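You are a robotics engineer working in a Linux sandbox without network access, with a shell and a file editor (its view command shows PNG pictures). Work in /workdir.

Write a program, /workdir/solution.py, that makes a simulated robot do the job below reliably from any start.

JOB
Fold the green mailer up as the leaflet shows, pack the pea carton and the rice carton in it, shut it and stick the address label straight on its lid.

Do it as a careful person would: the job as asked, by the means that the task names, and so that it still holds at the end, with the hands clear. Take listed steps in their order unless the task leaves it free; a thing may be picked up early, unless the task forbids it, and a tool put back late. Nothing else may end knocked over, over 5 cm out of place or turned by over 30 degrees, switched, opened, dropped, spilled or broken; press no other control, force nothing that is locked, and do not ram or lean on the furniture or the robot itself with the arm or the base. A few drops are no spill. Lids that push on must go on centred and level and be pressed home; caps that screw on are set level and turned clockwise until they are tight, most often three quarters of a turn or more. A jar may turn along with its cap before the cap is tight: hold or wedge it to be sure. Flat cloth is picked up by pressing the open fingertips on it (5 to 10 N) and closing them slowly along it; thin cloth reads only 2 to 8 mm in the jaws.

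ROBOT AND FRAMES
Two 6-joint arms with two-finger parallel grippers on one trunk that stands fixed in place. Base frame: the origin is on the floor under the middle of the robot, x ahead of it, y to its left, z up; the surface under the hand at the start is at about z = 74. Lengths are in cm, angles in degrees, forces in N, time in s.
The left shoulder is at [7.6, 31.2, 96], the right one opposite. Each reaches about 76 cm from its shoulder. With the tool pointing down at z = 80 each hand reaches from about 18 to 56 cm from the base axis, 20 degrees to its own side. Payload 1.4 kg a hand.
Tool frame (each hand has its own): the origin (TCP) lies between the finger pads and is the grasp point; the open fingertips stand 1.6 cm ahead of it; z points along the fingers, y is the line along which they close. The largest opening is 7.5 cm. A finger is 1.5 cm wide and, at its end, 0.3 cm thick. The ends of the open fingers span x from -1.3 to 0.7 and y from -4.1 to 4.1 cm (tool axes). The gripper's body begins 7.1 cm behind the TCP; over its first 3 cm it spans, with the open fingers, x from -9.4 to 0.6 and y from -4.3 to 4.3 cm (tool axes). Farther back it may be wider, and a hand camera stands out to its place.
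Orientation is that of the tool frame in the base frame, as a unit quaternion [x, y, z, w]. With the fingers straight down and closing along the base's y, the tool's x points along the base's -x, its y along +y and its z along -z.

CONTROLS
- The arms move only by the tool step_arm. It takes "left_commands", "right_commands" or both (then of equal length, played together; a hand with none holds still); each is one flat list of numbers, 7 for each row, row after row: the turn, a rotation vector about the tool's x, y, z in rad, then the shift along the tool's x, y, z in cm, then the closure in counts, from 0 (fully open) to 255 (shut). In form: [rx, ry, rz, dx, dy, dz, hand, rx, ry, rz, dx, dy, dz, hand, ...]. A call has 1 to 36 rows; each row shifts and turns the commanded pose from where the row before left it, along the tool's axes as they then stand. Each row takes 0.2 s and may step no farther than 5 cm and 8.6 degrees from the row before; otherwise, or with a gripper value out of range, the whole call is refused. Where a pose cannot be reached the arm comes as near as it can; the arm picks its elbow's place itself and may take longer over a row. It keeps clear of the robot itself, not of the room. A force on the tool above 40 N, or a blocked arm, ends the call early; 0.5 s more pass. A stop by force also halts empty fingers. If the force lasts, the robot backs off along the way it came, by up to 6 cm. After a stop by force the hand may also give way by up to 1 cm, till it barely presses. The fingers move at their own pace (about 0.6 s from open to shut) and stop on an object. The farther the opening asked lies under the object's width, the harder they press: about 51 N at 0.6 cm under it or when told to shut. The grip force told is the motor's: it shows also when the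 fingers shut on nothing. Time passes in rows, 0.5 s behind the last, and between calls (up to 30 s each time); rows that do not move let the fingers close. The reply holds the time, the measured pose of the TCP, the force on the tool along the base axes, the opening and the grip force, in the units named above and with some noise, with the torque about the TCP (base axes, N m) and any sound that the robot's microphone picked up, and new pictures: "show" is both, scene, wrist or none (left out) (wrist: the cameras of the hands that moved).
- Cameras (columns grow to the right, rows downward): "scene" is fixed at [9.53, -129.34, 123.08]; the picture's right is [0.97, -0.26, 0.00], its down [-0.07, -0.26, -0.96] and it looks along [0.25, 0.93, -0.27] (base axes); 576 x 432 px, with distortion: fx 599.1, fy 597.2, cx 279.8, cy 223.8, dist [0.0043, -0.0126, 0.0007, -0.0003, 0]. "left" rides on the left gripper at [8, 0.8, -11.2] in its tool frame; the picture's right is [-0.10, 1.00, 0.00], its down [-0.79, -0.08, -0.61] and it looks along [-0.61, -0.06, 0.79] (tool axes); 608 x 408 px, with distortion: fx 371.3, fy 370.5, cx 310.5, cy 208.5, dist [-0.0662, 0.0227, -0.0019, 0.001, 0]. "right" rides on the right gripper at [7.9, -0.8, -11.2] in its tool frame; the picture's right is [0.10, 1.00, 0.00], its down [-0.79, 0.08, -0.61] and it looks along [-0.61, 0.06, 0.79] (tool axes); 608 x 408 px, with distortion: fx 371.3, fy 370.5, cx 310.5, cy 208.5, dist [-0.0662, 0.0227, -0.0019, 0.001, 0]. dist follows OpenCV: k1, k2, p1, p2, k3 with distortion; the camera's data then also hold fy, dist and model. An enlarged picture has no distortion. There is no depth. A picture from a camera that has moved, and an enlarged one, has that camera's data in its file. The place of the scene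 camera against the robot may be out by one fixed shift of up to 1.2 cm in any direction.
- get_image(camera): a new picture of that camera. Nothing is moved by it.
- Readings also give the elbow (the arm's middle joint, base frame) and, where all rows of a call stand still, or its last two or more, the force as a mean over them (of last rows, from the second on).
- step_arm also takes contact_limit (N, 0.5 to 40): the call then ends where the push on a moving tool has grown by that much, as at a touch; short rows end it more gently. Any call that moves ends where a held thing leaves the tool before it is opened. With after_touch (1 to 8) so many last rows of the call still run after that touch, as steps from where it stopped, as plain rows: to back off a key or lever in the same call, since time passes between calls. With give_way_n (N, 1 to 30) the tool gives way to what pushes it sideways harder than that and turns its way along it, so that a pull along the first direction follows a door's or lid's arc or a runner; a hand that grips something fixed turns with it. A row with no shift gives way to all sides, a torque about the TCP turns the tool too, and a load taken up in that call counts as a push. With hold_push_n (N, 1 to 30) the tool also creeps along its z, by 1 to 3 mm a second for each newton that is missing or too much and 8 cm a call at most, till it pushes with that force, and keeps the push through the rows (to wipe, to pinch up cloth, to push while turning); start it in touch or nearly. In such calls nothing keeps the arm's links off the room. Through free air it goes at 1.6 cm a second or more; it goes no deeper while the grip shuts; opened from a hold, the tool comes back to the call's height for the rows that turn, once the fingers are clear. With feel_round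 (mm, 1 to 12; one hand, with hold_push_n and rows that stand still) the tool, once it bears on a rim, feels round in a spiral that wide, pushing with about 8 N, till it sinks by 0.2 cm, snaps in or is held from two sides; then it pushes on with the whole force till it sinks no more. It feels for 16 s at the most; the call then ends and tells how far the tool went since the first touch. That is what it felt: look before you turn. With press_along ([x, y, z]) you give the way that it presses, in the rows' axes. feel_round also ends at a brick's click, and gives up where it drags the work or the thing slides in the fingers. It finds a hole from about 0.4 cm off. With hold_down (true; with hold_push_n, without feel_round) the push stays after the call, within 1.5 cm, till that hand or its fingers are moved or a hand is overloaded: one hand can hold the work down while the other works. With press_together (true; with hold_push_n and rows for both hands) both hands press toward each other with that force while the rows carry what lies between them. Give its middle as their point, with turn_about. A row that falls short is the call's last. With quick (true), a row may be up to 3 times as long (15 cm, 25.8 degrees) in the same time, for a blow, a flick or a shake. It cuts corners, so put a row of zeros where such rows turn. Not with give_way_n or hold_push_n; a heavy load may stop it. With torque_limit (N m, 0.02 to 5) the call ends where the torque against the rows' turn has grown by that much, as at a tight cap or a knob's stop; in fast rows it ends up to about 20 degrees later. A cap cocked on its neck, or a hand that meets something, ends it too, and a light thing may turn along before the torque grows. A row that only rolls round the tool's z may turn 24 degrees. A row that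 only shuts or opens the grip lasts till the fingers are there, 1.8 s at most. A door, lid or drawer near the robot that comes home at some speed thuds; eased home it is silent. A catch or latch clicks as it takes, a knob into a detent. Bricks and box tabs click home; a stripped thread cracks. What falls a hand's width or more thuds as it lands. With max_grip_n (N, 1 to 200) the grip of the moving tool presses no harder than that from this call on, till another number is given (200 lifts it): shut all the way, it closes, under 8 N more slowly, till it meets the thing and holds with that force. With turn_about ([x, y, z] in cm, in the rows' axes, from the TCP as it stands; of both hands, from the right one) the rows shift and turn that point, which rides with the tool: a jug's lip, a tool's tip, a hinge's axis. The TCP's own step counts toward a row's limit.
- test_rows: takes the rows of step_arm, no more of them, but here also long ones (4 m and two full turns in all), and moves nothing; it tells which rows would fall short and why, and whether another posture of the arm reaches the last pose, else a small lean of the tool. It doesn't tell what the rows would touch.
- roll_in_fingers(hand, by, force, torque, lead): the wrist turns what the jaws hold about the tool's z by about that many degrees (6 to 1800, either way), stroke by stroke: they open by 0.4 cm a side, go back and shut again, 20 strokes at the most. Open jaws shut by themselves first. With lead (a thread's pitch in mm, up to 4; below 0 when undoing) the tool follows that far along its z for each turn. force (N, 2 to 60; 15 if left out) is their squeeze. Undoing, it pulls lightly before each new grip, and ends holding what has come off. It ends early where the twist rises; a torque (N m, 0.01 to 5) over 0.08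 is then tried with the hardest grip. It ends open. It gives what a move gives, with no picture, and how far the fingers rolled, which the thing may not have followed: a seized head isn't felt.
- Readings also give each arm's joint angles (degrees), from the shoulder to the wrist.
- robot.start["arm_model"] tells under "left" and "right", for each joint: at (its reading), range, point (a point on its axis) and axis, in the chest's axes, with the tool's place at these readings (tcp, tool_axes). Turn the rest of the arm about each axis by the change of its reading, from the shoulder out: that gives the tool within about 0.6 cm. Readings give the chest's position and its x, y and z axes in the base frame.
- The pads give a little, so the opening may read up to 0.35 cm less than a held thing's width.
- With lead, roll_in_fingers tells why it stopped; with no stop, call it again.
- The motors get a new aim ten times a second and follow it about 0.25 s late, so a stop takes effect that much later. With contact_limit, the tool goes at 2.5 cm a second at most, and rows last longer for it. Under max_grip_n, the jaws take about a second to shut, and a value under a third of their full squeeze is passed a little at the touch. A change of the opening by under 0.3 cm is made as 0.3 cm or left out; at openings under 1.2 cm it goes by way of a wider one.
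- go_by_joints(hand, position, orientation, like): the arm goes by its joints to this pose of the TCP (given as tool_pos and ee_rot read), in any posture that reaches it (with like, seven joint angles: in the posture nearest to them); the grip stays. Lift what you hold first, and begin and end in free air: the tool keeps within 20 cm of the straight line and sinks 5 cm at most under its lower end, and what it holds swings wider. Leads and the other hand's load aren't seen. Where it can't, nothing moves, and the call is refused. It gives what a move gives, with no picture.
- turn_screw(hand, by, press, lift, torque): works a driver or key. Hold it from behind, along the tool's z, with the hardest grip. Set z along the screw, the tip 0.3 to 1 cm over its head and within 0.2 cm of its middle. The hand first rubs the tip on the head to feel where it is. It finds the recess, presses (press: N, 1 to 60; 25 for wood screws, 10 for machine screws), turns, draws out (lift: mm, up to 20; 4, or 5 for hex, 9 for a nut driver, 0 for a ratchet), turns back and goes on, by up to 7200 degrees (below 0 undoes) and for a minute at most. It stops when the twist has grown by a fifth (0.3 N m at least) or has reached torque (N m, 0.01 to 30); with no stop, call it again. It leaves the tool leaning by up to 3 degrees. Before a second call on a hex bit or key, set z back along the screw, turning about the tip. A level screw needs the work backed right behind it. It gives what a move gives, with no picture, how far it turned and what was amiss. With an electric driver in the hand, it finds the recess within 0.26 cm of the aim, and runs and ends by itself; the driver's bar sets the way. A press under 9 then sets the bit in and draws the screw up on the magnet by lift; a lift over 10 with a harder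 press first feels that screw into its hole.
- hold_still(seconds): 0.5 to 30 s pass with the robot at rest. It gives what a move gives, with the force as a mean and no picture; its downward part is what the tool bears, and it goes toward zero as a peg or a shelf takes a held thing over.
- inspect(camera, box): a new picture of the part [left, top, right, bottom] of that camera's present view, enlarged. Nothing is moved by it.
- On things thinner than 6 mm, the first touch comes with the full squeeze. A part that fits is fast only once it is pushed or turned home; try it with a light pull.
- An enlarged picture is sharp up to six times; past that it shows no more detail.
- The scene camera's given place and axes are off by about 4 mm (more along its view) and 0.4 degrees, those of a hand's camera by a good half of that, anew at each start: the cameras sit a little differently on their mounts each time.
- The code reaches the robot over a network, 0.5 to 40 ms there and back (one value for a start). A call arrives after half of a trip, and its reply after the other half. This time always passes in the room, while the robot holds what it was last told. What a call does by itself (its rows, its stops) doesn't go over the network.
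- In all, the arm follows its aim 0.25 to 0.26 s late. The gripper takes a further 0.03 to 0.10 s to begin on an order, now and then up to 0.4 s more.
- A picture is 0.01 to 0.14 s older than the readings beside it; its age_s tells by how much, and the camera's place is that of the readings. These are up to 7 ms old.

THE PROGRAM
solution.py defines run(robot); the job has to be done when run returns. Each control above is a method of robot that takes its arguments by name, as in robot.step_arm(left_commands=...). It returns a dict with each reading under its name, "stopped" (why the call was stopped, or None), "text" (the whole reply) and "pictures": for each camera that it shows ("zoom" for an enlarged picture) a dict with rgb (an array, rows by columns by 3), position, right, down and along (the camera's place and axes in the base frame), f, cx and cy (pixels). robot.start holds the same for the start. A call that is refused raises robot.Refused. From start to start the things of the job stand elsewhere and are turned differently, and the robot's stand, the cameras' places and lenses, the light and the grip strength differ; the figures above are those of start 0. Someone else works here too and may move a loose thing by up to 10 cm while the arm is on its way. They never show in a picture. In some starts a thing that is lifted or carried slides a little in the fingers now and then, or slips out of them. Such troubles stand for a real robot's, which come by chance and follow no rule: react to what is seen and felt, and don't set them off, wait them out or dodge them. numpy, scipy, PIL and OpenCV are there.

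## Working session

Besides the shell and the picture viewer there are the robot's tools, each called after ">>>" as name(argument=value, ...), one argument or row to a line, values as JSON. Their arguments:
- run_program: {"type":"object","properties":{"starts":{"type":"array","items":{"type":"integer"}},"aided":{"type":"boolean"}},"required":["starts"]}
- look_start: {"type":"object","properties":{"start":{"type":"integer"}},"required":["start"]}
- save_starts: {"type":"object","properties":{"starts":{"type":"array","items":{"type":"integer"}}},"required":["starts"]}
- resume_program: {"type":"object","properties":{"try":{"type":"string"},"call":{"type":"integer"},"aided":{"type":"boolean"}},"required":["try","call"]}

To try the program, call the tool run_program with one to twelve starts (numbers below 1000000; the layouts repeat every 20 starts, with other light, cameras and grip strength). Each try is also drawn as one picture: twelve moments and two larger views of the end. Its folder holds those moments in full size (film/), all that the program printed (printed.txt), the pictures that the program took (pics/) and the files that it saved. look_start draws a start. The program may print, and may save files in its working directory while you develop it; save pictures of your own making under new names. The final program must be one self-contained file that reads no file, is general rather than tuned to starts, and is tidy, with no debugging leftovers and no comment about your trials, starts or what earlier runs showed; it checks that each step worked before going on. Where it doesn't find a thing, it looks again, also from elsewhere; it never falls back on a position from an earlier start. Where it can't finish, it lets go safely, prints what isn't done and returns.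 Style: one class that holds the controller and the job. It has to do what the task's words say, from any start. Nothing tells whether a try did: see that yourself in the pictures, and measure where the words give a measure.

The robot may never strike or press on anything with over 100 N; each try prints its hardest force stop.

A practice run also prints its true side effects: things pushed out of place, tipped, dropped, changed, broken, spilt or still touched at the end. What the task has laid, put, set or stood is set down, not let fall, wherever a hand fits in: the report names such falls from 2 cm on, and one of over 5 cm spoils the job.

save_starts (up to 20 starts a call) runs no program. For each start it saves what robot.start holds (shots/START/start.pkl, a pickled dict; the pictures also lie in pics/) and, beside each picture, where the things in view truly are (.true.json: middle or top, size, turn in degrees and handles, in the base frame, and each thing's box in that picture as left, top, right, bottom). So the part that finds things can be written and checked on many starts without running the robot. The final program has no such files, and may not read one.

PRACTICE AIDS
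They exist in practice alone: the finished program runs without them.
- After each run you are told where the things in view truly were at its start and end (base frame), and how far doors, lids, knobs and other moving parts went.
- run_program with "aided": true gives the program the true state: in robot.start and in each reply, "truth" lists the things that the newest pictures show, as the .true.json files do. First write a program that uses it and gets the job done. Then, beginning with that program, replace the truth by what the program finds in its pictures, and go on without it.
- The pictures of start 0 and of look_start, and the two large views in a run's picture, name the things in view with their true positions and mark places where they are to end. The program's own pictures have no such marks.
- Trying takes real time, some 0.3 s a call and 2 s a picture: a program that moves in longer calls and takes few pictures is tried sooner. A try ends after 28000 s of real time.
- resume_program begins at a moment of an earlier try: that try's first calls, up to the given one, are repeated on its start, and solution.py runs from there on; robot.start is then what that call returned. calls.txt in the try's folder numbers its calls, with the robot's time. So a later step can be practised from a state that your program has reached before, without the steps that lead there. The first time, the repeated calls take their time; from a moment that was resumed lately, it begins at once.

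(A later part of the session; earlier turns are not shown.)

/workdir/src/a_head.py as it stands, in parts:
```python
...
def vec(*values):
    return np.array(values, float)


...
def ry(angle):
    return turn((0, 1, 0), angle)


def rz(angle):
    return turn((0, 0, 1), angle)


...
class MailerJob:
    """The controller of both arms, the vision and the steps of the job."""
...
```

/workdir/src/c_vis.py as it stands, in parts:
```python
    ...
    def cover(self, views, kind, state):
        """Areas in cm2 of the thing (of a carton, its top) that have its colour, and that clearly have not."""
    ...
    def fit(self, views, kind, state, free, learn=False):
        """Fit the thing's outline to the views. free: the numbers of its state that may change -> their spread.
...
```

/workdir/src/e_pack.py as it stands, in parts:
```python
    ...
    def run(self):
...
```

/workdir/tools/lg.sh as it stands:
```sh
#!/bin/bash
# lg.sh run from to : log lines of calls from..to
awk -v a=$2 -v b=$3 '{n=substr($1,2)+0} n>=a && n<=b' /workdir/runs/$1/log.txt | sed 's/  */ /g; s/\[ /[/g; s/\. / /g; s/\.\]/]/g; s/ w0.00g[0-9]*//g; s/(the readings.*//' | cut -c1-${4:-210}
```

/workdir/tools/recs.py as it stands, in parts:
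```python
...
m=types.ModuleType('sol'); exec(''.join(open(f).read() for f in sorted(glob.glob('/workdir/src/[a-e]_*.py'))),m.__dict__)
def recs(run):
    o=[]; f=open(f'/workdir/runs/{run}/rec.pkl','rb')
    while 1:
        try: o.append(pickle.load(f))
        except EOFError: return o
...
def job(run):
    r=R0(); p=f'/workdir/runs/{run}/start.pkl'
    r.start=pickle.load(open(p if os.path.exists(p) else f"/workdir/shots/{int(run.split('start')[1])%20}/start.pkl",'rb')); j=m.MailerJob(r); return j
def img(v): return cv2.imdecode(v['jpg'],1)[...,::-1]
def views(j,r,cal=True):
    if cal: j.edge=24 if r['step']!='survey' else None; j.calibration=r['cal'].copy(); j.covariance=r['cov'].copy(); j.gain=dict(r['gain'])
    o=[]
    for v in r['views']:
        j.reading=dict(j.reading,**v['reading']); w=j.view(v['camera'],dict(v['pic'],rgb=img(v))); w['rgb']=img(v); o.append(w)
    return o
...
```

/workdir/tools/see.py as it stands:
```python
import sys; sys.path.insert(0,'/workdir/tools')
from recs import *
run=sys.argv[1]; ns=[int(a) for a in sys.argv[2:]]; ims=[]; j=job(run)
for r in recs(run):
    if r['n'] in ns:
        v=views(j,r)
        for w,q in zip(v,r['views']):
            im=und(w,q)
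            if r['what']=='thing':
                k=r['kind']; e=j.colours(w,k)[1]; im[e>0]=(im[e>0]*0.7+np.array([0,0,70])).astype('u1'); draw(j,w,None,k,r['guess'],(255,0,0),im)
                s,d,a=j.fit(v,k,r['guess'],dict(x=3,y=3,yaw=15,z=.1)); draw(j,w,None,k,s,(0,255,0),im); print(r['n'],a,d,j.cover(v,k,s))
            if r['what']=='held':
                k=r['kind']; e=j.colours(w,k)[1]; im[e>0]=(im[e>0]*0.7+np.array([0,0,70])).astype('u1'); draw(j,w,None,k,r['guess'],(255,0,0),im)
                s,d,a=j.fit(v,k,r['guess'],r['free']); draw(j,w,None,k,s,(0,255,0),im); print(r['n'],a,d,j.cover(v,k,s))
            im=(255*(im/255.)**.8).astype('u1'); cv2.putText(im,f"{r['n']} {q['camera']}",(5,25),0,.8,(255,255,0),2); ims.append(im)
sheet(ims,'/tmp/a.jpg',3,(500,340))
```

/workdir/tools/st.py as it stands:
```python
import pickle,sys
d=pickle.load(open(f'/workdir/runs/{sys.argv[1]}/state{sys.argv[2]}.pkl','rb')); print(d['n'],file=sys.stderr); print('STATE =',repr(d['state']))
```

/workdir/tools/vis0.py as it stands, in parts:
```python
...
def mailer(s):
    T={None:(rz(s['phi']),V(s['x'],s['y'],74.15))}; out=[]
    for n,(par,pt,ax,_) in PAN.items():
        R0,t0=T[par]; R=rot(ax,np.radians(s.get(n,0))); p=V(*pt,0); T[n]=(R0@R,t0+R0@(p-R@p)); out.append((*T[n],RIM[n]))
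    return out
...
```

```bash
cd /workdir; sed -n '/def fold_ears/,$p' src/d_fold.py
```

```text
    def fold_ears(self, hand, attempt):
        """Sweep both ears of one side far in, so that they spring back to square."""
        self.use(hand)
        ears, top = [hand + ' front ear', hand + ' back ear'], 150 + 4 * attempt
        self.loose = {**dict.fromkeys(ears, (-40, 110)), 'back': (60, 100), 'front': (60, 100)}
        self.keep_placed()

        def axes(sign, angle):
            if sign > 0:
                return lean(*[np.interp(angle, (35, 70, 100, 140), values)
                              for values in ((17, 26, 36, 40), (48, 48, 36, 32), (0, -20, -52, -72))])
            return lean(*[np.interp(angle, (0, 70, 120, 150), values)
                          for values in ((12, 24, 12, -4), (18, 30, 32, 30), (-76, -70, -76, -78))])

        def ear(sign, angle, z=None, force=1.2, radius=None):
            # On the back ear the finger sinks as it goes, so that its friction keeps the back wall upright.
            z = z or np.interp(angle, (20, 150), (3.1 if sign > 0 else 1.6, 1.6))
            radius = radius or np.interp(angle, (0, 120), (3.2, 4.5))
            point = (sign * (6.4 - radius * sind(angle) + 0.9 * cosd(angle)),
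                     -10 - radius * cosd(angle) - 0.9 * sind(angle), z)
            return via(point, axes(sign, angle), rows=2, force=force * vec(-sign * cosd(angle), sind(angle), 0))

        self.hold_base(13, [via((-3, -19, 14), lean(14, 35, 40)), via((6, -24, 12), axes(1, 0))])
        self.move([via((12.3, -19, 8), axes(1, 0)), via((12.3, -12.7, 3.1), axes(1, 0))]
                  + [ear(1, angle) for angle in np.linspace(0, top, 8)])
        self.wait(8)
        self.move([ear(1, 120, 1.6, 0), ear(1, 95, 1.6, 0), ear(1, 70, 3, 0), ear(1, 60, 8, 0, 8)]
                  + [via(point, axes(-1, 0)) for point in ((-9, -19, 9), (-12.3, -13, 7), (-12.3, -12.7, 1.6))]
                  + [ear(-1, angle) for angle in np.linspace(0, top, 8)])
        self.wait(8)
        self.move([ear(-1, 120, force=0), ear(-1, 100, 2.5, 0), ear(-1, 80, 5, 0, 4), ear(-1, 70, 10, 0, 7)])
        self.move(self.rise(self.work), self.rise(self.other))
        self.look(**dict.fromkeys(ears, 85))
        return all(self.mailer[name] > 45 for name in ears)

    def raise_side(self):
        """Lift a side's edge by friction, pinch its inner wall and pull the outer wall up with it."""
        def along(angle):
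            return vec(0, -cosd(angle), sind(angle))

        def normal(angle):
            return vec(0, sind(angle), cosd(angle))

        def at(outer, inner, radius):
            return vec(-1, -10.3, 0.15) + 5.5 * along(outer) + radius * along(outer + inner)

        def pinch(outer, inner, width=0.0, radius=2.9, rows=2, finger=0, force=0.0):
            return via(at(outer, inner, radius), rx(90 - outer - inner) @ lean(31), width, finger, rows,
                       force * normal(outer))

        creased = False
        for inward, forward, force in ((8, 15, 7), (4, 10, 7), (11, 14, 8), (1, 6, 8), (7, 19, 9), (-2, 10, 9)):
            def axes(angle):
                return rx(inward - 0.14 * angle) @ lean(np.interp(angle, (0, 70), (forward, 31)))

            def lifted(angle, rows):
                return via(at(min(angle / 4, 5), angle, 5.7) - (0, 0, 0.15), axes(angle), 5, -1, rows,
                           3 * normal(angle) - force * along(angle))

            self.move([via(point, axes(0), 5, -1, rows, push) for point, rows, push in (
                ((-1, -23, 7), 1, (0, 0, 0)), ((-1, -22.9, 1.5), 1, (0, 0, 0)), ((-1, -22.6, 0), 3, (0, 0, -5)),
                ((-1, -21.5, 0), 4, (0, force + 1, -5.5)), ((-1, -21.5, 0), 3, (0, force, -1)))])
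            if creased or self.tip()[1] < -20:
                self.move([lifted(angle, 3) for angle in (8, 18, 30)])
            if not creased:
                # A first, short lift leaves the edge off the table, where the next one meets it with the whole pad.
                creased = bool(self.tip()[1] < -19 and self.tip()[2] > 2)
                self.move([lifted(30, 5)] * creased + [via(self.tip() + (0, -creased, 1), axes(20), 5, -1, 2),
                                                       via((-1, -23.5, 5), axes(0), 5, -1)])
                if not creased:
                    self.glance()
                continue
            self.move([lifted(angle, 2) for angle in (45, 60, 75, 82)]
                      + [via(at(0, 70, 5.9), axes(70), 5, -1, 2, -2 * along(70)),
                         via(at(0, 45, 7.2), rx(5) @ lean(28), 5, -1, 2), via(at(0, 20, 6.5), rx(25) @ lean(25), 5, -1),
                         via(at(0, 20, 3.4), rx(30) @ lean(28), 5, -1, 3)])
            self.move([pinch(0, 58, rows=5, finger=-1), pinch(0, 60, rows=3)])
            if self.width() > 0.1:
                self.move([pinch(*step, force=2) for step in ((12, 58), (25, 52), (45, 42), (65, 30), (86, 15))])
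                self.wait(2)
                self.move([pinch(70, 15), pinch(58, 20, 4, rows=4), pinch(58, 20, 4, 8)])
                return True
            self.move([pinch(0, 60, 5, 8)])
            self.glance()
        return False

    def square_front(self):
        """Nudge the front wall in until it stands upright."""
        pushing = lean(25, 15, 90)
        self.move([via(point, pushing) for point in ((-6, -16, 13), (-9, -7, 9), (-8.7, -5, 3.2))]
                  + [via((-6.8, -5, 3.2), pushing, rows=3), via((-6.5, -5, 3.2), pushing, rows=4, force=(4.5, 0, -0.5)),
                     via((-6.5, -5, 3.2), pushing, rows=3, force=(4.5, 0, -0.5)),
                     via((-8.7, -5, 3.2), pushing, rows=3), via((-9, -8, 9), pushing)])

    def square_back(self):
        """Stand the back wall upright by the lid's wing, and bend that wing out of the side's way."""
        pinching = lean(-2, 62, 90)
        bending, wing = rz(24) @ pinching, 6.3 + 12.3 * cosd(min(self.mailer['back'], 90))
        self.move([via((-2, -19, 14), lean(10, 45, 90), 6), via((wing, -16, 14), pinching, 6.5),
                   via((wing, -10.4, 12.3), pinching, 6.5), via((6, -10.4, 12.3), pinching, 0.9, rows=5),
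                   via((6.2, -10.6, 12.3), bending, 0.5, rows=4), via((6.2, -10.6, 12.3), bending, 0.5, rows=4),
                   via((6.4, -10.6, 12.3), bending, 5, rows=3), via((7.5, -17, 15), rz(10) @ pinching, 5),
                   via((0, -22, 15), lean(8, 25, 40), 5)])

    def roll_side(self):
        """One finger stands the outer wall up, the other rolls the inner wall over and down against it.

        The wall's top has two creases. The inner fingertip works close to them and slips away from them,
        since only then does the outer crease give way, which has to be bent well for the tabs to go home.
        """
        def inner(v, z, inward, width, force=0.0):
            return via((-1, v, z), rx(inward) @ lean(30), width, 1, 2, (0, force, 0))

        def outer(angle, inward, width, radius, force, down=0.0, rows=3):
            point = vec(-1, -10.3, 0) + rx(-angle) @ vec(0, -radius, -0.3)
            return via(point, rx(inward) @ lean(30), width, -1, rows, (0, force, -down))

        self.heard = ''
        self.move([inner(-19.5, 12, 25, 2), inner(-19.3, 7.2, 35, 2), inner(-14.5, 7.2, 48, 4, 1),
                   inner(-11.5, 7.2, 52, 6, 2), outer(42, 54, 6, 3.7, 2, rows=2), outer(62, 56, 5.6, 3.9, 2.5, rows=2),
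                   outer(78, 58, 4.6, 4.3, 3, rows=2), outer(90, 58, 3.8, 4.6, 4)])
        self.move([outer(90, *step) for step in ((58, 2.3, 4.6, 6, 2), (45, 2.0, 4.6, 7, 8), (30, 1.9, 4.6, 7, 13),
                                                 (12, 2.2, 4.5, 6, 13), (0, 2.6, 3.7, 3, 8))])
        if self.tip()[2] < 4.4:
            self.move([via((-1, -10, 3.7), lean(30), rows=rows) for rows in (4, 3)])
        return 0.5 < self.width() < 1.6

    def slide_box(self):
        """Set the box square by its pinched wall. The right side is rolled with room left beside the feeder."""
        x = max(np.clip(self.mailer['x'], 40, 42), self.edge + 9)
        right, left = self.room(x)
        y = max(right + 2.5, min(-3, left + 5)) if self.work == 'left' else min(max(-3, right), left + 5)
        waiting = via((-2.5, -17, 15), lean(14, 28, 80))
        self.move(other=self.rise(self.other, 10) + [waiting])
        self.mailer.update(x=x, y=y, yaw=0.0)
        self.set_frame(self.mailer)
        self.move([via((-1, -10, 3.7), lean(30), rows=8)], [waiting])

    def lock_side(self):
        """Tilt the shut jaws on the rolled wall: that shears its inner layer down until the tabs click home."""
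        def tilted(angle, width=0.0, rows=3, push=0.0):
            return via(vec(-1, -10.45, 5.6) + rx(-angle) @ vec(0, 0.45, -1.9), rx(-angle) @ lean(30), width, rows=rows,
                       force=push * vec(0, -0.6, -1))

        for angle in (26, 30, 32):
            if 'click' in self.heard:
                break
            self.move([tilted(0, rows=4), tilted(12, push=3), tilted(angle, rows=6, push=7), tilted(angle, push=7)])
            self.move([tilted(angle - 3, 2.5, 1, 5), tilted(angle - 10, 2.5), tilted(0, 2.5)])
        return 'click' in self.heard

    def is_locked(self):
        """Whether the side looks more like a locked one than like any that has sprung back."""
        views = self.look()
        states = [dict(self.mailer, **dict(zip(self.loose, angles)))
                  for angles in ((90, 85, 95), (52, 35, 71), (60, 34, 79), (52, 50, 20), (3, 30, 10))]
        best = max(states, key=lambda state: self.cover(views, 'mailer', state) @ (1, -1))
        if best is states[0] or self.mailer[self.work + ' wall'] > 70:
            self.mailer = best
        return best is states[0]

    def fold_side(self, hand, attempt):
        self.use(hand)
        wall, top, inner = (hand + name for name in (' wall', ' top', ' inner'))
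        self.loose = {wall: (0, 90), top: (0, 90), inner: (0, 100)}
        if self.mailer.get(wall, 0) > 70 and self.is_locked():
            return True
        if self.mailer.get(wall, 0) < 25 and self.mailer.get(self.other + ' wall', 0) < 25:
            self.keep_placed()
        self.hold_base(16, [via((-4, -19, 15), lean(14, 20, 75))])
        if self.mailer.get(self.other + ' inner', 0) < 80:
            self.square_front()
        self.square_back()
        latched = False
        if self.mailer.get(wall, 0) > 25 or self.raise_side():
            if self.roll_side():
                self.slide_box()
                latched = self.lock_side()
            self.move([via((-1, -10.6, z), lean(30), 7, rows=4) for z in (4, 10)])
            self.mailer.update({wall: 90, top: 83, inner: 96} if latched else {wall: 52, top: 40, inner: 60})
        self.move(self.rise(self.work), self.rise(self.other))
        if latched:
            self.mailer.update({'front': 90, 'back': 90, hand + ' front ear': 90, hand + ' back ear': 90})
        return self.is_locked()
```

```bash
cd /workdir/tools; python3 see.py 101_start115 227 229 ; grep -n "THING rice" ../runs/101_start115/log.txt | cut -c1-120; cat rs.sh rs2.sh mk2.sh
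```

```text
227 88 {'x': np.float64(0.23555149104802162), 'y': np.float64(0.2034685464762086), 'yaw': np.float64(0.8984124410232068), 'z': np.float64(0.09188044379105813)} [46.69  1.77]
229 62 {'x': np.float64(0.20065541642756643), 'y': np.float64(0.2592161843170833), 'yaw': np.float64(0.7661753253846568), 'z': np.float64(0.08927702111331284)} [27.58  7.68]
17:[32] THING rice err [-0.14  0.21 -0.02] -0.3 true [52.6, 26.4, 76.3] -92.0 0 {}
196:[227] THING rice err [ 0.06  0.36 -0.03] 0.1 true [52.6, 26.4, 76.3] -92.0 0 {}
198:[229] THING rice None [52.6, 26.4, 76.3]
207:[242] THING rice err [ 0.08  0.35 -0.04] 0.4 true [52.6, 26.4, 76.3] -92.0 0 {}
209:[244] THING rice err [ 0.08 -0.32 -0.12] 0.1 true [52.6, 26.4, 76.3] -92.0 0 {}
214:[251] THING rice err [ 0.2  -0.15  0.07] -0.5 true [40.1, -0.1, 83.8] 1.0 0 {'pitch': np.float64(0.5), 'roll': np.fl
#!/bin/bash
# rs.sh RUN k_attempt LAST "<statements on j>" [extra file]
cd /workdir; (python3 tools/st.py $1 $2; [ -n "$5" ] && cat $5; echo "def run(robot):"; echo "    j = Dev(robot); j.restore(STATE); j.survey = lambda: None; j.FIRST = ${2%_*}; j.LAST = $3; j.TRIES = 1"; echo "    ${4:-pass}"; echo "    j.run(); j.log('END', j.reading['clock'])") > /tmp/exp.py; tools/mk2.sh exp /tmp/exp.py
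#!/bin/bash
# rs2.sh "<statements on j>" extrafile|- RUN:k_attempt:LAST ...   (one build for several resumes, told apart by the clock)
cd /workdir; S="$1"; X=$2; shift 2
(python3 - "$@" <<'P'
import pickle,sys
o=[]
for a in sys.argv[1:]:
    run,k,last=a.split(':'); d=pickle.load(open(f'/workdir/runs/{run}/state{k}.pkl','rb'))
    t=[float(l.split()[1]) for l in open(f'/workdir/runs/{run}/calls.txt') if l.split()[0]==str(d['n'])][0]
    print(run,d['n'],t,file=sys.stderr); o.append((t,int(k.split('_')[0]),int(last),d['state']))
print('STATES =',repr(o))
P
[ "$X" != - ] && cat $X
cat <<P
def run(robot):
    _, first, last, state = min(STATES, key=lambda e: abs(e[0] - robot.start['clock']))
    j = Dev(robot); j.restore(state); j.survey = lambda: None; j.FIRST = first; j.LAST = last; j.TRIES = 1
    ${S:-pass}
    j.run(); j.log('END', j.reading['clock'])
P
) > /tmp/exp.py; tools/mk2.sh exp /tmp/exp.py
#!/bin/bash
# mk2.sh final | mk2.sh dev "<statements on j>" | mk2.sh exp file
cd /workdir
if [ $1 = final ]; then cat src/[a-e]_*.py src/z_run.py > solution.py
elif [ $1 = exp ]; then (cat src/[a-e]_*.py tools/devtail.py $2) > solution.py; else
(cat src/[a-e]_*.py tools/devtail.py; echo "def run(robot):"; echo "    j = Dev(robot)"; echo "    ${2:-pass}"; echo "    j.run(); j.log('END', j.reading['clock'])") > solution.py; fi
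python3 -m pyflakes solution.py 2>/dev/null || python3 -c "import ast;ast.parse(open('solution.py').read())"
```

View /tmp/a.jpg

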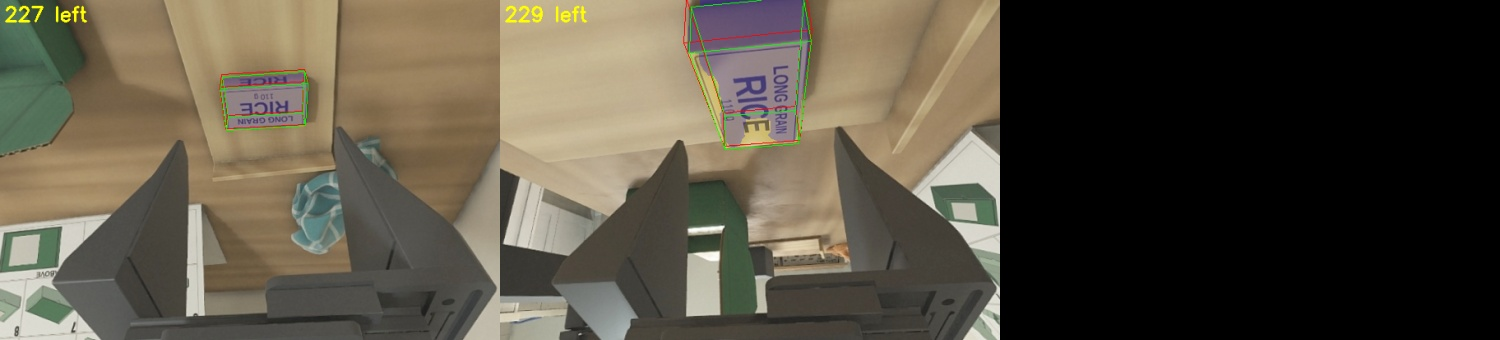

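```bash
cd /workdir; cat > /tmp/l1.py <<'E'
import sys; sys.path.insert(0,'/workdir/tools')
from recs import *
from multiprocessing import Pool
def one(run):
    out=[]
    try: R=[r for r in recs(run) if r['what']=='held' and r.get('kind')=='label']
    except Exception as e: return out
    for r in R:
        j=job(run); v=views(j,r); T=r['T']['address label']; g=r['guess']; t=r['truth']
        if not t: continue
        j.mailer.update(x=t['x'],y=t['y'],yaw=t['yaw'])
        def err(s):
            c=m.vec(s['x'],s['y'],74+s['z'])+m.rz(s['yaw'])@m.ry(s['pitch'])@m.vec(1.55,0,0)
            return f"{np.round(c-T['centre'],1)} y{s['yaw']-t['yaw']:5.1f} p{s['pitch']:4.0f} r{s['roll']:5.1f} b{s['bend']:4.0f}"
        line=f"{run[-12:]:>12} T{T['yaw']+90-t['yaw']:3.0f}/{T.get('tilt')}"
        for use in ([0],[0,2]):
            vs=[v[i] for i in use]
            c=[dict(g,yaw=t['yaw']-4,roll=-7*(p>0),pitch=p,bend=30-p if p<0 else -max(p-35,0)/2) for p in range(-50,61,10)]
            c.sort(key=lambda s:-j.cover(vs,'label',s)@(1,-1))
            f=[j.fit(vs,'label',s,dict(x=.5,y=.7,z=.5,yaw=4,pitch=10,roll=4,bend=10)) for s in c[:3]]
            b=max(f,key=lambda e:e[2]); line+=f" |{err(b[0])} n{b[2]}"
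        out.append(line)
    return out
runs=[os.path.basename(os.path.dirname(p)) for p in sorted(glob.glob('/workdir/runs/*/rec.pkl'))]
with Pool(4) as p:
    for o in p.map(one,runs):
        for l in o: print(l)
E
nproc; time python3 /tmp/l1.py 2>&1 | sed 's/  */ /g' | tail -40
```

```text
2
multiprocessing.pool.RemoteTraceback: 
"""
Traceback (most recent call last):
 File "/tmp/l1.py", line 9, in one
 j=job(run); v=views(j,r); T=r['T']['address label']; g=r['guess']; t=r['truth']
 File "/workdir/tools/recs.py", line 14, in job
 r.start=pickle.load(open(p if os.path.exists(p) else f"/workdir/shots/{int(run.split('start')[1])%20}/start.pkl",'rb')); j=m.MailerJob(r); return j
 ~~~~~~~~~~~^^^
 File "<string>", line 179, in __init__
KeyError: 'scene'
"""

The above exception was the direct cause of the following exception:

Traceback (most recent call last):
 File "/tmp/l1.py", line 26, in <module>
 for o in p.map(one,runs):
 ~~~~~^^^^^^^^^^
KeyError: 'scene'
real	0m2.777s
user	0m3.974s
sys	0m0.496s
```

```bash
cd /workdir; python3 - <<'E'
import re
s=open('tools/recs.py').read()
s=s.replace("""'rb')); j=m.MailerJob(r); return j""","""'rb'))
    if 'scene' not in r.start.get('pictures',{}): r.start=dict(pickle.load(open(f"/workdir/shots/{int(run.split('start')[1])%20}/start.pkl",'rb')),**{k:v for k,v in r.start.items() if k!='pictures'})
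    return m.MailerJob(r)""")
open('tools/recs.py','w').write(s)
E
sed -i 's/Pool(4)/Pool(2)/' /tmp/l1.py; time python3 /tmp/l1.py 2>&1 | sed 's/  */ /g' | tail -32
```

```text
081_start102 T 51/60 |[-0.2 0.3 3.3] y -4.0 p -50 r 0.0 b 80 n0 |[-0.2 0.3 3.3] y -4.0 p -50 r 0.0 b 80 n0
081_start104 T-18/61 |[0.2 0.2 3.2] y -4.0 p -50 r 0.0 b 80 n0 |[0.1 0.2 0.6] y -6.2 p 83 r -4.0 b -24 n46
081_start106 T 6/55 |[0.1 0.6 3.2] y -4.0 p -50 r 0.0 b 80 n0 |[0.1 0.6 0.9] y -4.0 p 50 r -7.0 b -8 n0
081_start108 T-16/0 |[11.3 27.2 1.3] y -4.0 p -50 r 0.0 b 80 n0 |[11.1 27.2 -1.3] y -4.0 p 60 r -7.0 b -12 n0
081_start109 T 2/54 |[-0.1 0.9 3.9] y -4.0 p -50 r 0.0 b 80 n0 |[-0.4 0.7 1. ] y -3.4 p 53 r -7.0 b -13 n18
081_start114 T 31/19 |[-0.8 0.2 0.7] y -4.0 p -50 r 0.0 b 80 n0 |[-0.8 0.2 0.7] y -4.0 p -50 r 0.0 b 80 n0
083_start111 T 1/37 |[0.1 0.3 0.6] y -5.2 p 36 r -8.4 b -1 n46 |[0.1 0.3 0.6] y -5.2 p 36 r -8.4 b -1 n46
094_start105 T 2/46 |[0.4 0.4 0.6] y -6.1 p 48 r -8.5 b -7 n46 |[0.4 0.4 0.6] y -6.1 p 48 r -8.5 b -7 n46
094_start109 T 2/53 |[0.3 0.2 0.6] y -6.9 p 52 r -8.7 b -4 n41 |[ 0.2 -0.3 0.1] y -6.8 p 52 r -9.4 b -5 n55
094_start112 T -5/48 |[0.2 0.4 1. ] y -9.4 p 45 r -8.6 b 11 n38 |[0.2 0.4 1. ] y -9.4 p 45 r -8.6 b 11 n38
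101_start100 T 1/36 |[0. 0.2 0.7] y -5.2 p 34 r -9.0 b -3 n45 |[0. 0.1 0.5] y -5.2 p 34 r -9.0 b -5 n47
101_start103 T -2/38 |[ 0.2 -0.2 0.4] y -2.5 p -37 r -2.3 b 63 n38 |[ 0.2 -0.1 0.4] y -2.8 p -37 r -1.9 b 70 n38
101_start104 T 2/47 |[0. 0.3 0.6] y -5.4 p 45 r -7.7 b -2 n42 |[ 0.1 -0.2 0.2] y -6.0 p 46 r -9.3 b -2 n86
101_start107 T 1/37 |[0.3 0.1 0.5] y -5.1 p 35 r -9.1 b -3 n46 |[ 0.2 -0.2 0.3] y -5.4 p 36 r-10.0 b -6 n63
101_start110 T 1/36 |[0.1 0.5 0.9] y -3.8 p 33 r -8.0 b -2 n38 |[ 0.1 -0.2 0.2] y -3.6 p 33 r -9.1 b -4 n58
101_start111 T 1/47 |[0.3 0.2 0.6] y -6.4 p 46 r -8.5 b -1 n45 |[0.3 0.2 0.6] y -6.4 p 46 r -8.5 b -1 n45
101_start113 T 3/47 |[0.1 0.1 0.6] y -4.4 p 47 r -8.0 b -6 n46 |[0.1 0.1 0.6] y -4.4 p 47 r -8.0 b -6 n46
101_start117 T 4/41 |[-0.1 0.5 0.7] y -3.1 p 39 r -6.9 b -3 n42 |[-0.1 0.5 0.7] y -3.1 p 39 r -6.9 b -3 n42
real	0m2.776s
user	0m3.873s
sys	0m0.306s
```

```bash
cd /workdir; f(){ sed 's/ pea \[.*//; s/ rice\[.*//; s/[lr][bf]e=[0-9?]* //g; s/[lr][wti]=[0-9?]* //g' | grep -v "park.both\|hold_carton \|see_wings [LR]"; }; tools/lg.sh 101_start118 351 405 260 | f | cut -c1-150
```

```text
[352] lift_lid R[-9.8 -17.9 19 ] d[0.2 0.1 -0 ] F[-2 0 -3] a0 
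[353] lift_lid L[-5.7 -11.7 12.6] d[0.1 -0 0 ] F[2 -1 -2] a0 >> lid=53
[357] LOOK True err 0.11 0.10 -0.5 lid=55 tf=51 b=0 || true fw=91 bw=91 lid=53 tf=51 lG=90 rG=93 | 47.0 -5.0 -12
[358] carry_lid L[-3.7 -25.2 17.2] d[0.3 -0.2 0.2] F[-3 0 -1] w7.47g0 a1 R[-2.2 -3 10.4] d[2 -1 -0.6] F[-1 0 3] w4.90g0 a4 >> x=49.5 y=-5.4 yaw=-4 lid
[359] carry_lid R[-2.9 -3.2 10.2] d[0.7 -1.2 -1.4] F[-5 -2 0] w3.82g0 a3 
[361] LOOK True err -0.39 0.16 -3.4 b=0 || true fw=91 bw=90 lid=65 tf=52 lG=90 rG=93 | 49.7 -5.5 -3
[362] carry_lid R[-3.8 -2.9 7.2] d[1.3 -0.9 0.3] F[0 -2 4] w3.82g0 a3 >> x=51.8 yaw=4 lid=78 tf=59
[363] carry_lid R[-4.3 -2.8 5.8] d[0.7 -0.8 -0.3] F[-1 -2 3] w3.82g0 a2 >> lid=82
[364] carry_lid R[-4.4 -2.8 4.9] d[0.6 -0.8 -0.2] F[-1 -1 3] w3.82g0 a2 
[365] shut_lid L[-3.1 -6.6 6.8] d[-0.6 -0.3 -0.7] F[-5 -2 2] a2 
[366] shut_lid R[-3.7 -25.3 17 ] d[0.3 -0.3 0 ] F[-6 1 -2] w7.51g0 a0 
[367] shut_lid L[-3.3 -6.7 6 ] d[-0.8 -0.4 0.4] F[-2 -2 18] a2 >> lid=87 tf=39
[368] shut_lid L[-3.2 -6.6 12.9] d[0 0.1 0.2] F[-3 -2 -3] a1 >> lid=54 tf=48
[372] LOOK True err 0.12 0.22 -0.1 lid=56 tf=44 b=0 || true fw=91 bw=91 lid=54 tf=48 lG=90 rG=92 | 52.0 -5.3 4
[372] FAILED shut_lid fw=91 bw=91 lid=54 tf=48 lG=90 rG=92 | 52.0 -5.3 4
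[372] STEP 14 shut_lid 2 t 794.6 real 1568
[373] lift_lid L[-3.7 -13.9 15.3] d[0.3 0.1 0.3] F[-10 -3 -3] a1 R[-9.8 -14 19.2] d[0.2 0 0.2] F[-1 0 3] a0 
[374] lift_lid.press L[-3.1 -10 8.1] d[-0.1 0 0.5] F[0 -1 3] a0 >> x=52.1
[375] lift_lid.press L[-6.1 -12.5 1.3] d[-3.1 -2.5 -4.3] F[5 2 1] a10 >> lid=70
[376] lift_lid R[10.4 0.1 17.6] d[0.3 0.1 0.3] F[-9 0 1] a0 >>
[378] lift_lid R[-9.7 -18.1 18.8] d[0.3 -0.1 -0.2] F[-4 3 -2] a0 
[379] lift_lid L[-6 -12.8 12.7] d[0.2 -0.1 0.2] F[-5 -3 -1] a1 >> lid=54
[383] LOOK True err 0.11 0.12 -0.2 lid=55 tf=49 b=0 || true fw=91 bw=91? lid=54 tf=51 lG=90 rG=92 | 52.3 -5.6 4
[384] carry_lid L[-3.7 -25.1 17.2] d[0.3 -0.1 0.2] F[-5 -1 0] w7.49g0 a0 R[-1.7 -3 10.4] d[2.6 -1 -0.6] F[9 2 0] w4.64g0 a5 >> x=52.5 lid=62
[385] carry_lid R[-2.4 -3 10.6] d[0.9 -1 -1.6] F[-9 -2 -1] w3.74g0 a2 
[386] carry_lid R[-3.4 -2.5 9.3] d[0.9 -0.5 -0.5] F[2 0 0] w3.74g0 a1 >> lid=72
[388] LOOK True err 0.05 0.25 0.2 b=0 || true fw=91 bw=91 lid=72 tf=51 lG=90 rG=92 | 52.5 -5.6 4
[389] carry_lid R[-3.9 -2.4 7.9] d[0.9 -0.4 0 ] F[3 0 1] w3.74g0 a1 >> lid=80
[390] carry_lid R[-4.1 -2.3 6.7] d[0.8 -0.3 0.2] F[3 1 1] w3.74g0 a1 >> lid=86
[391] carry_lid R[-3.6 -2 6.4] d[1.4 0 1.3] F[-1 -1 6] w4.01g0 a3 >> lt=87
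[392] carry_lid R[-3.7 -2 6.4] d[1.3 0 0.8] F[0 -1 4] w4.00g0 a3 
[393] carry_lid R[-3.8 -2 6.3] d[1.2 0 0.8] F[1 0 7] w4.00g0 a3 
[394] carry_lid R[-3.8 -2 6.2] d[1.2 -0 1 ] F[-3 -1 10] w4.00g0 a3 
[395] carry_lid R[-3.8 -2 6.2] d[1.2 -0 1 ] F[-3 -1 10] w4.00g0 a3 
[396] carry_lid R[-3.8 -2 6.2] d[1.2 -0 1 ] F[-2 -1 9] w4.00g0 a3 
[397] carry_lid R[-3.8 -2 6.2] d[1.2 -0 1 ] F[-1 -1 8] w4.00g0 a3 
[398] carry_lid R[-3.8 -2 6.2] d[1.2 -0 1 ] F[-2 -2 8] w4.00g0 a3 
[399] carry_lid R[-3.8 -2 6.2] d[1.2 0 1 ] F[-1 -1 9] w4.00g0 a3 
[400] carry_lid R[-3.8 -2 6.2] d[1.2 0 1 ] F[-2 -2 9] w4.00g0 a3 
[401] shut_lid R[-3.7 -25.1 16.9] d[0.3 -0.1 -0.1] F[-6 1 -2] w7.49g0 a0 >> lid=54
[405] LOOK True err 0.08 0.14 -0.4 lid=56 tf=45 b=0 || true fw=91 bw=92? lid=54 tf=48 lG=90 rG=92 | 52.3 -5.7 4
[405] FAILED shut_lid fw=91 bw=92? lid=54 tf=48 lG=90 rG=92 | 52.3 -5.7 4
```

```bash
cd /workdir; grep -n "^\[\(350\|376\|352\|378\|358\)\]" runs/101_start118/log.txt | sed 's/  */ /g' | cut -c1-260
```

```text
308:[350] lift_lid R[10.4 0.2 17.4] d[0.3 0.2 0.1] F[-4 -3 0] w0.00g42 a0 >> x=47.1 rice[47.7, -0.4, 75.7]167.0/0
309:[352] lift_lid R[ -9.8 -17.9 19. ] d[ 0.2 0.1 -0. ] F[-2 0 -3] w0.00g42 a0 
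313:[358] carry_lid L[ -3.7 -25.2 17.2] d[ 0.3 -0.2 0.2] F[-3 0 -1] w7.47g0 a1 R[-2.2 -3. 10.4] d[ 2. -1. -0.6] F[-1 0 3] w4.90g0 a4 >> x=49.5 y=-5.4 yaw=-4 lid=67 pea [49.3, -8.8, 75.7]175.0/0 rice[49.4, -0.8, 75.7]176.0/0
330:[376] lift_lid R[10.4 0.1 17.6] d[0.3 0.1 0.3] F[-9 0 1] w0.00g42 a0 >> pea [52.5, -9.0, 75.7]-178.0/0 rice[51.6, -0.9, 75.7]-177.0/0
331:[378] lift_lid R[ -9.7 -18.1 18.8] d[ 0.3 -0.1 -0.2] F[-4 3 -2] w0.00g42 a0 
```

```bash
cd /workdir/tools; python3 - <<'E'
from recs import *
ims=[]
for run in ('101_start103','101_start107'):
    r=[r for r in recs(run) if r['what']=='held' and r.get('kind')=='label'][0]
    g=lambda i: (255*(i/255.)**.65).astype('u1')
    ims.append(cv2.resize(g(img(r['views'][0]))[30:230,170:400],(575,500),interpolation=cv2.INTER_CUBIC))
    ims.append(cv2.resize(g(img(r['views'][1]))[0:260,200:500],(575,500),interpolation=cv2.INTER_CUBIC))
cv2.imwrite('/tmp/a.jpg',np.vstack([np.hstack(ims[:2]),np.hstack(ims[2:])])[...,::-1])
E
```

```text
(no output)
```

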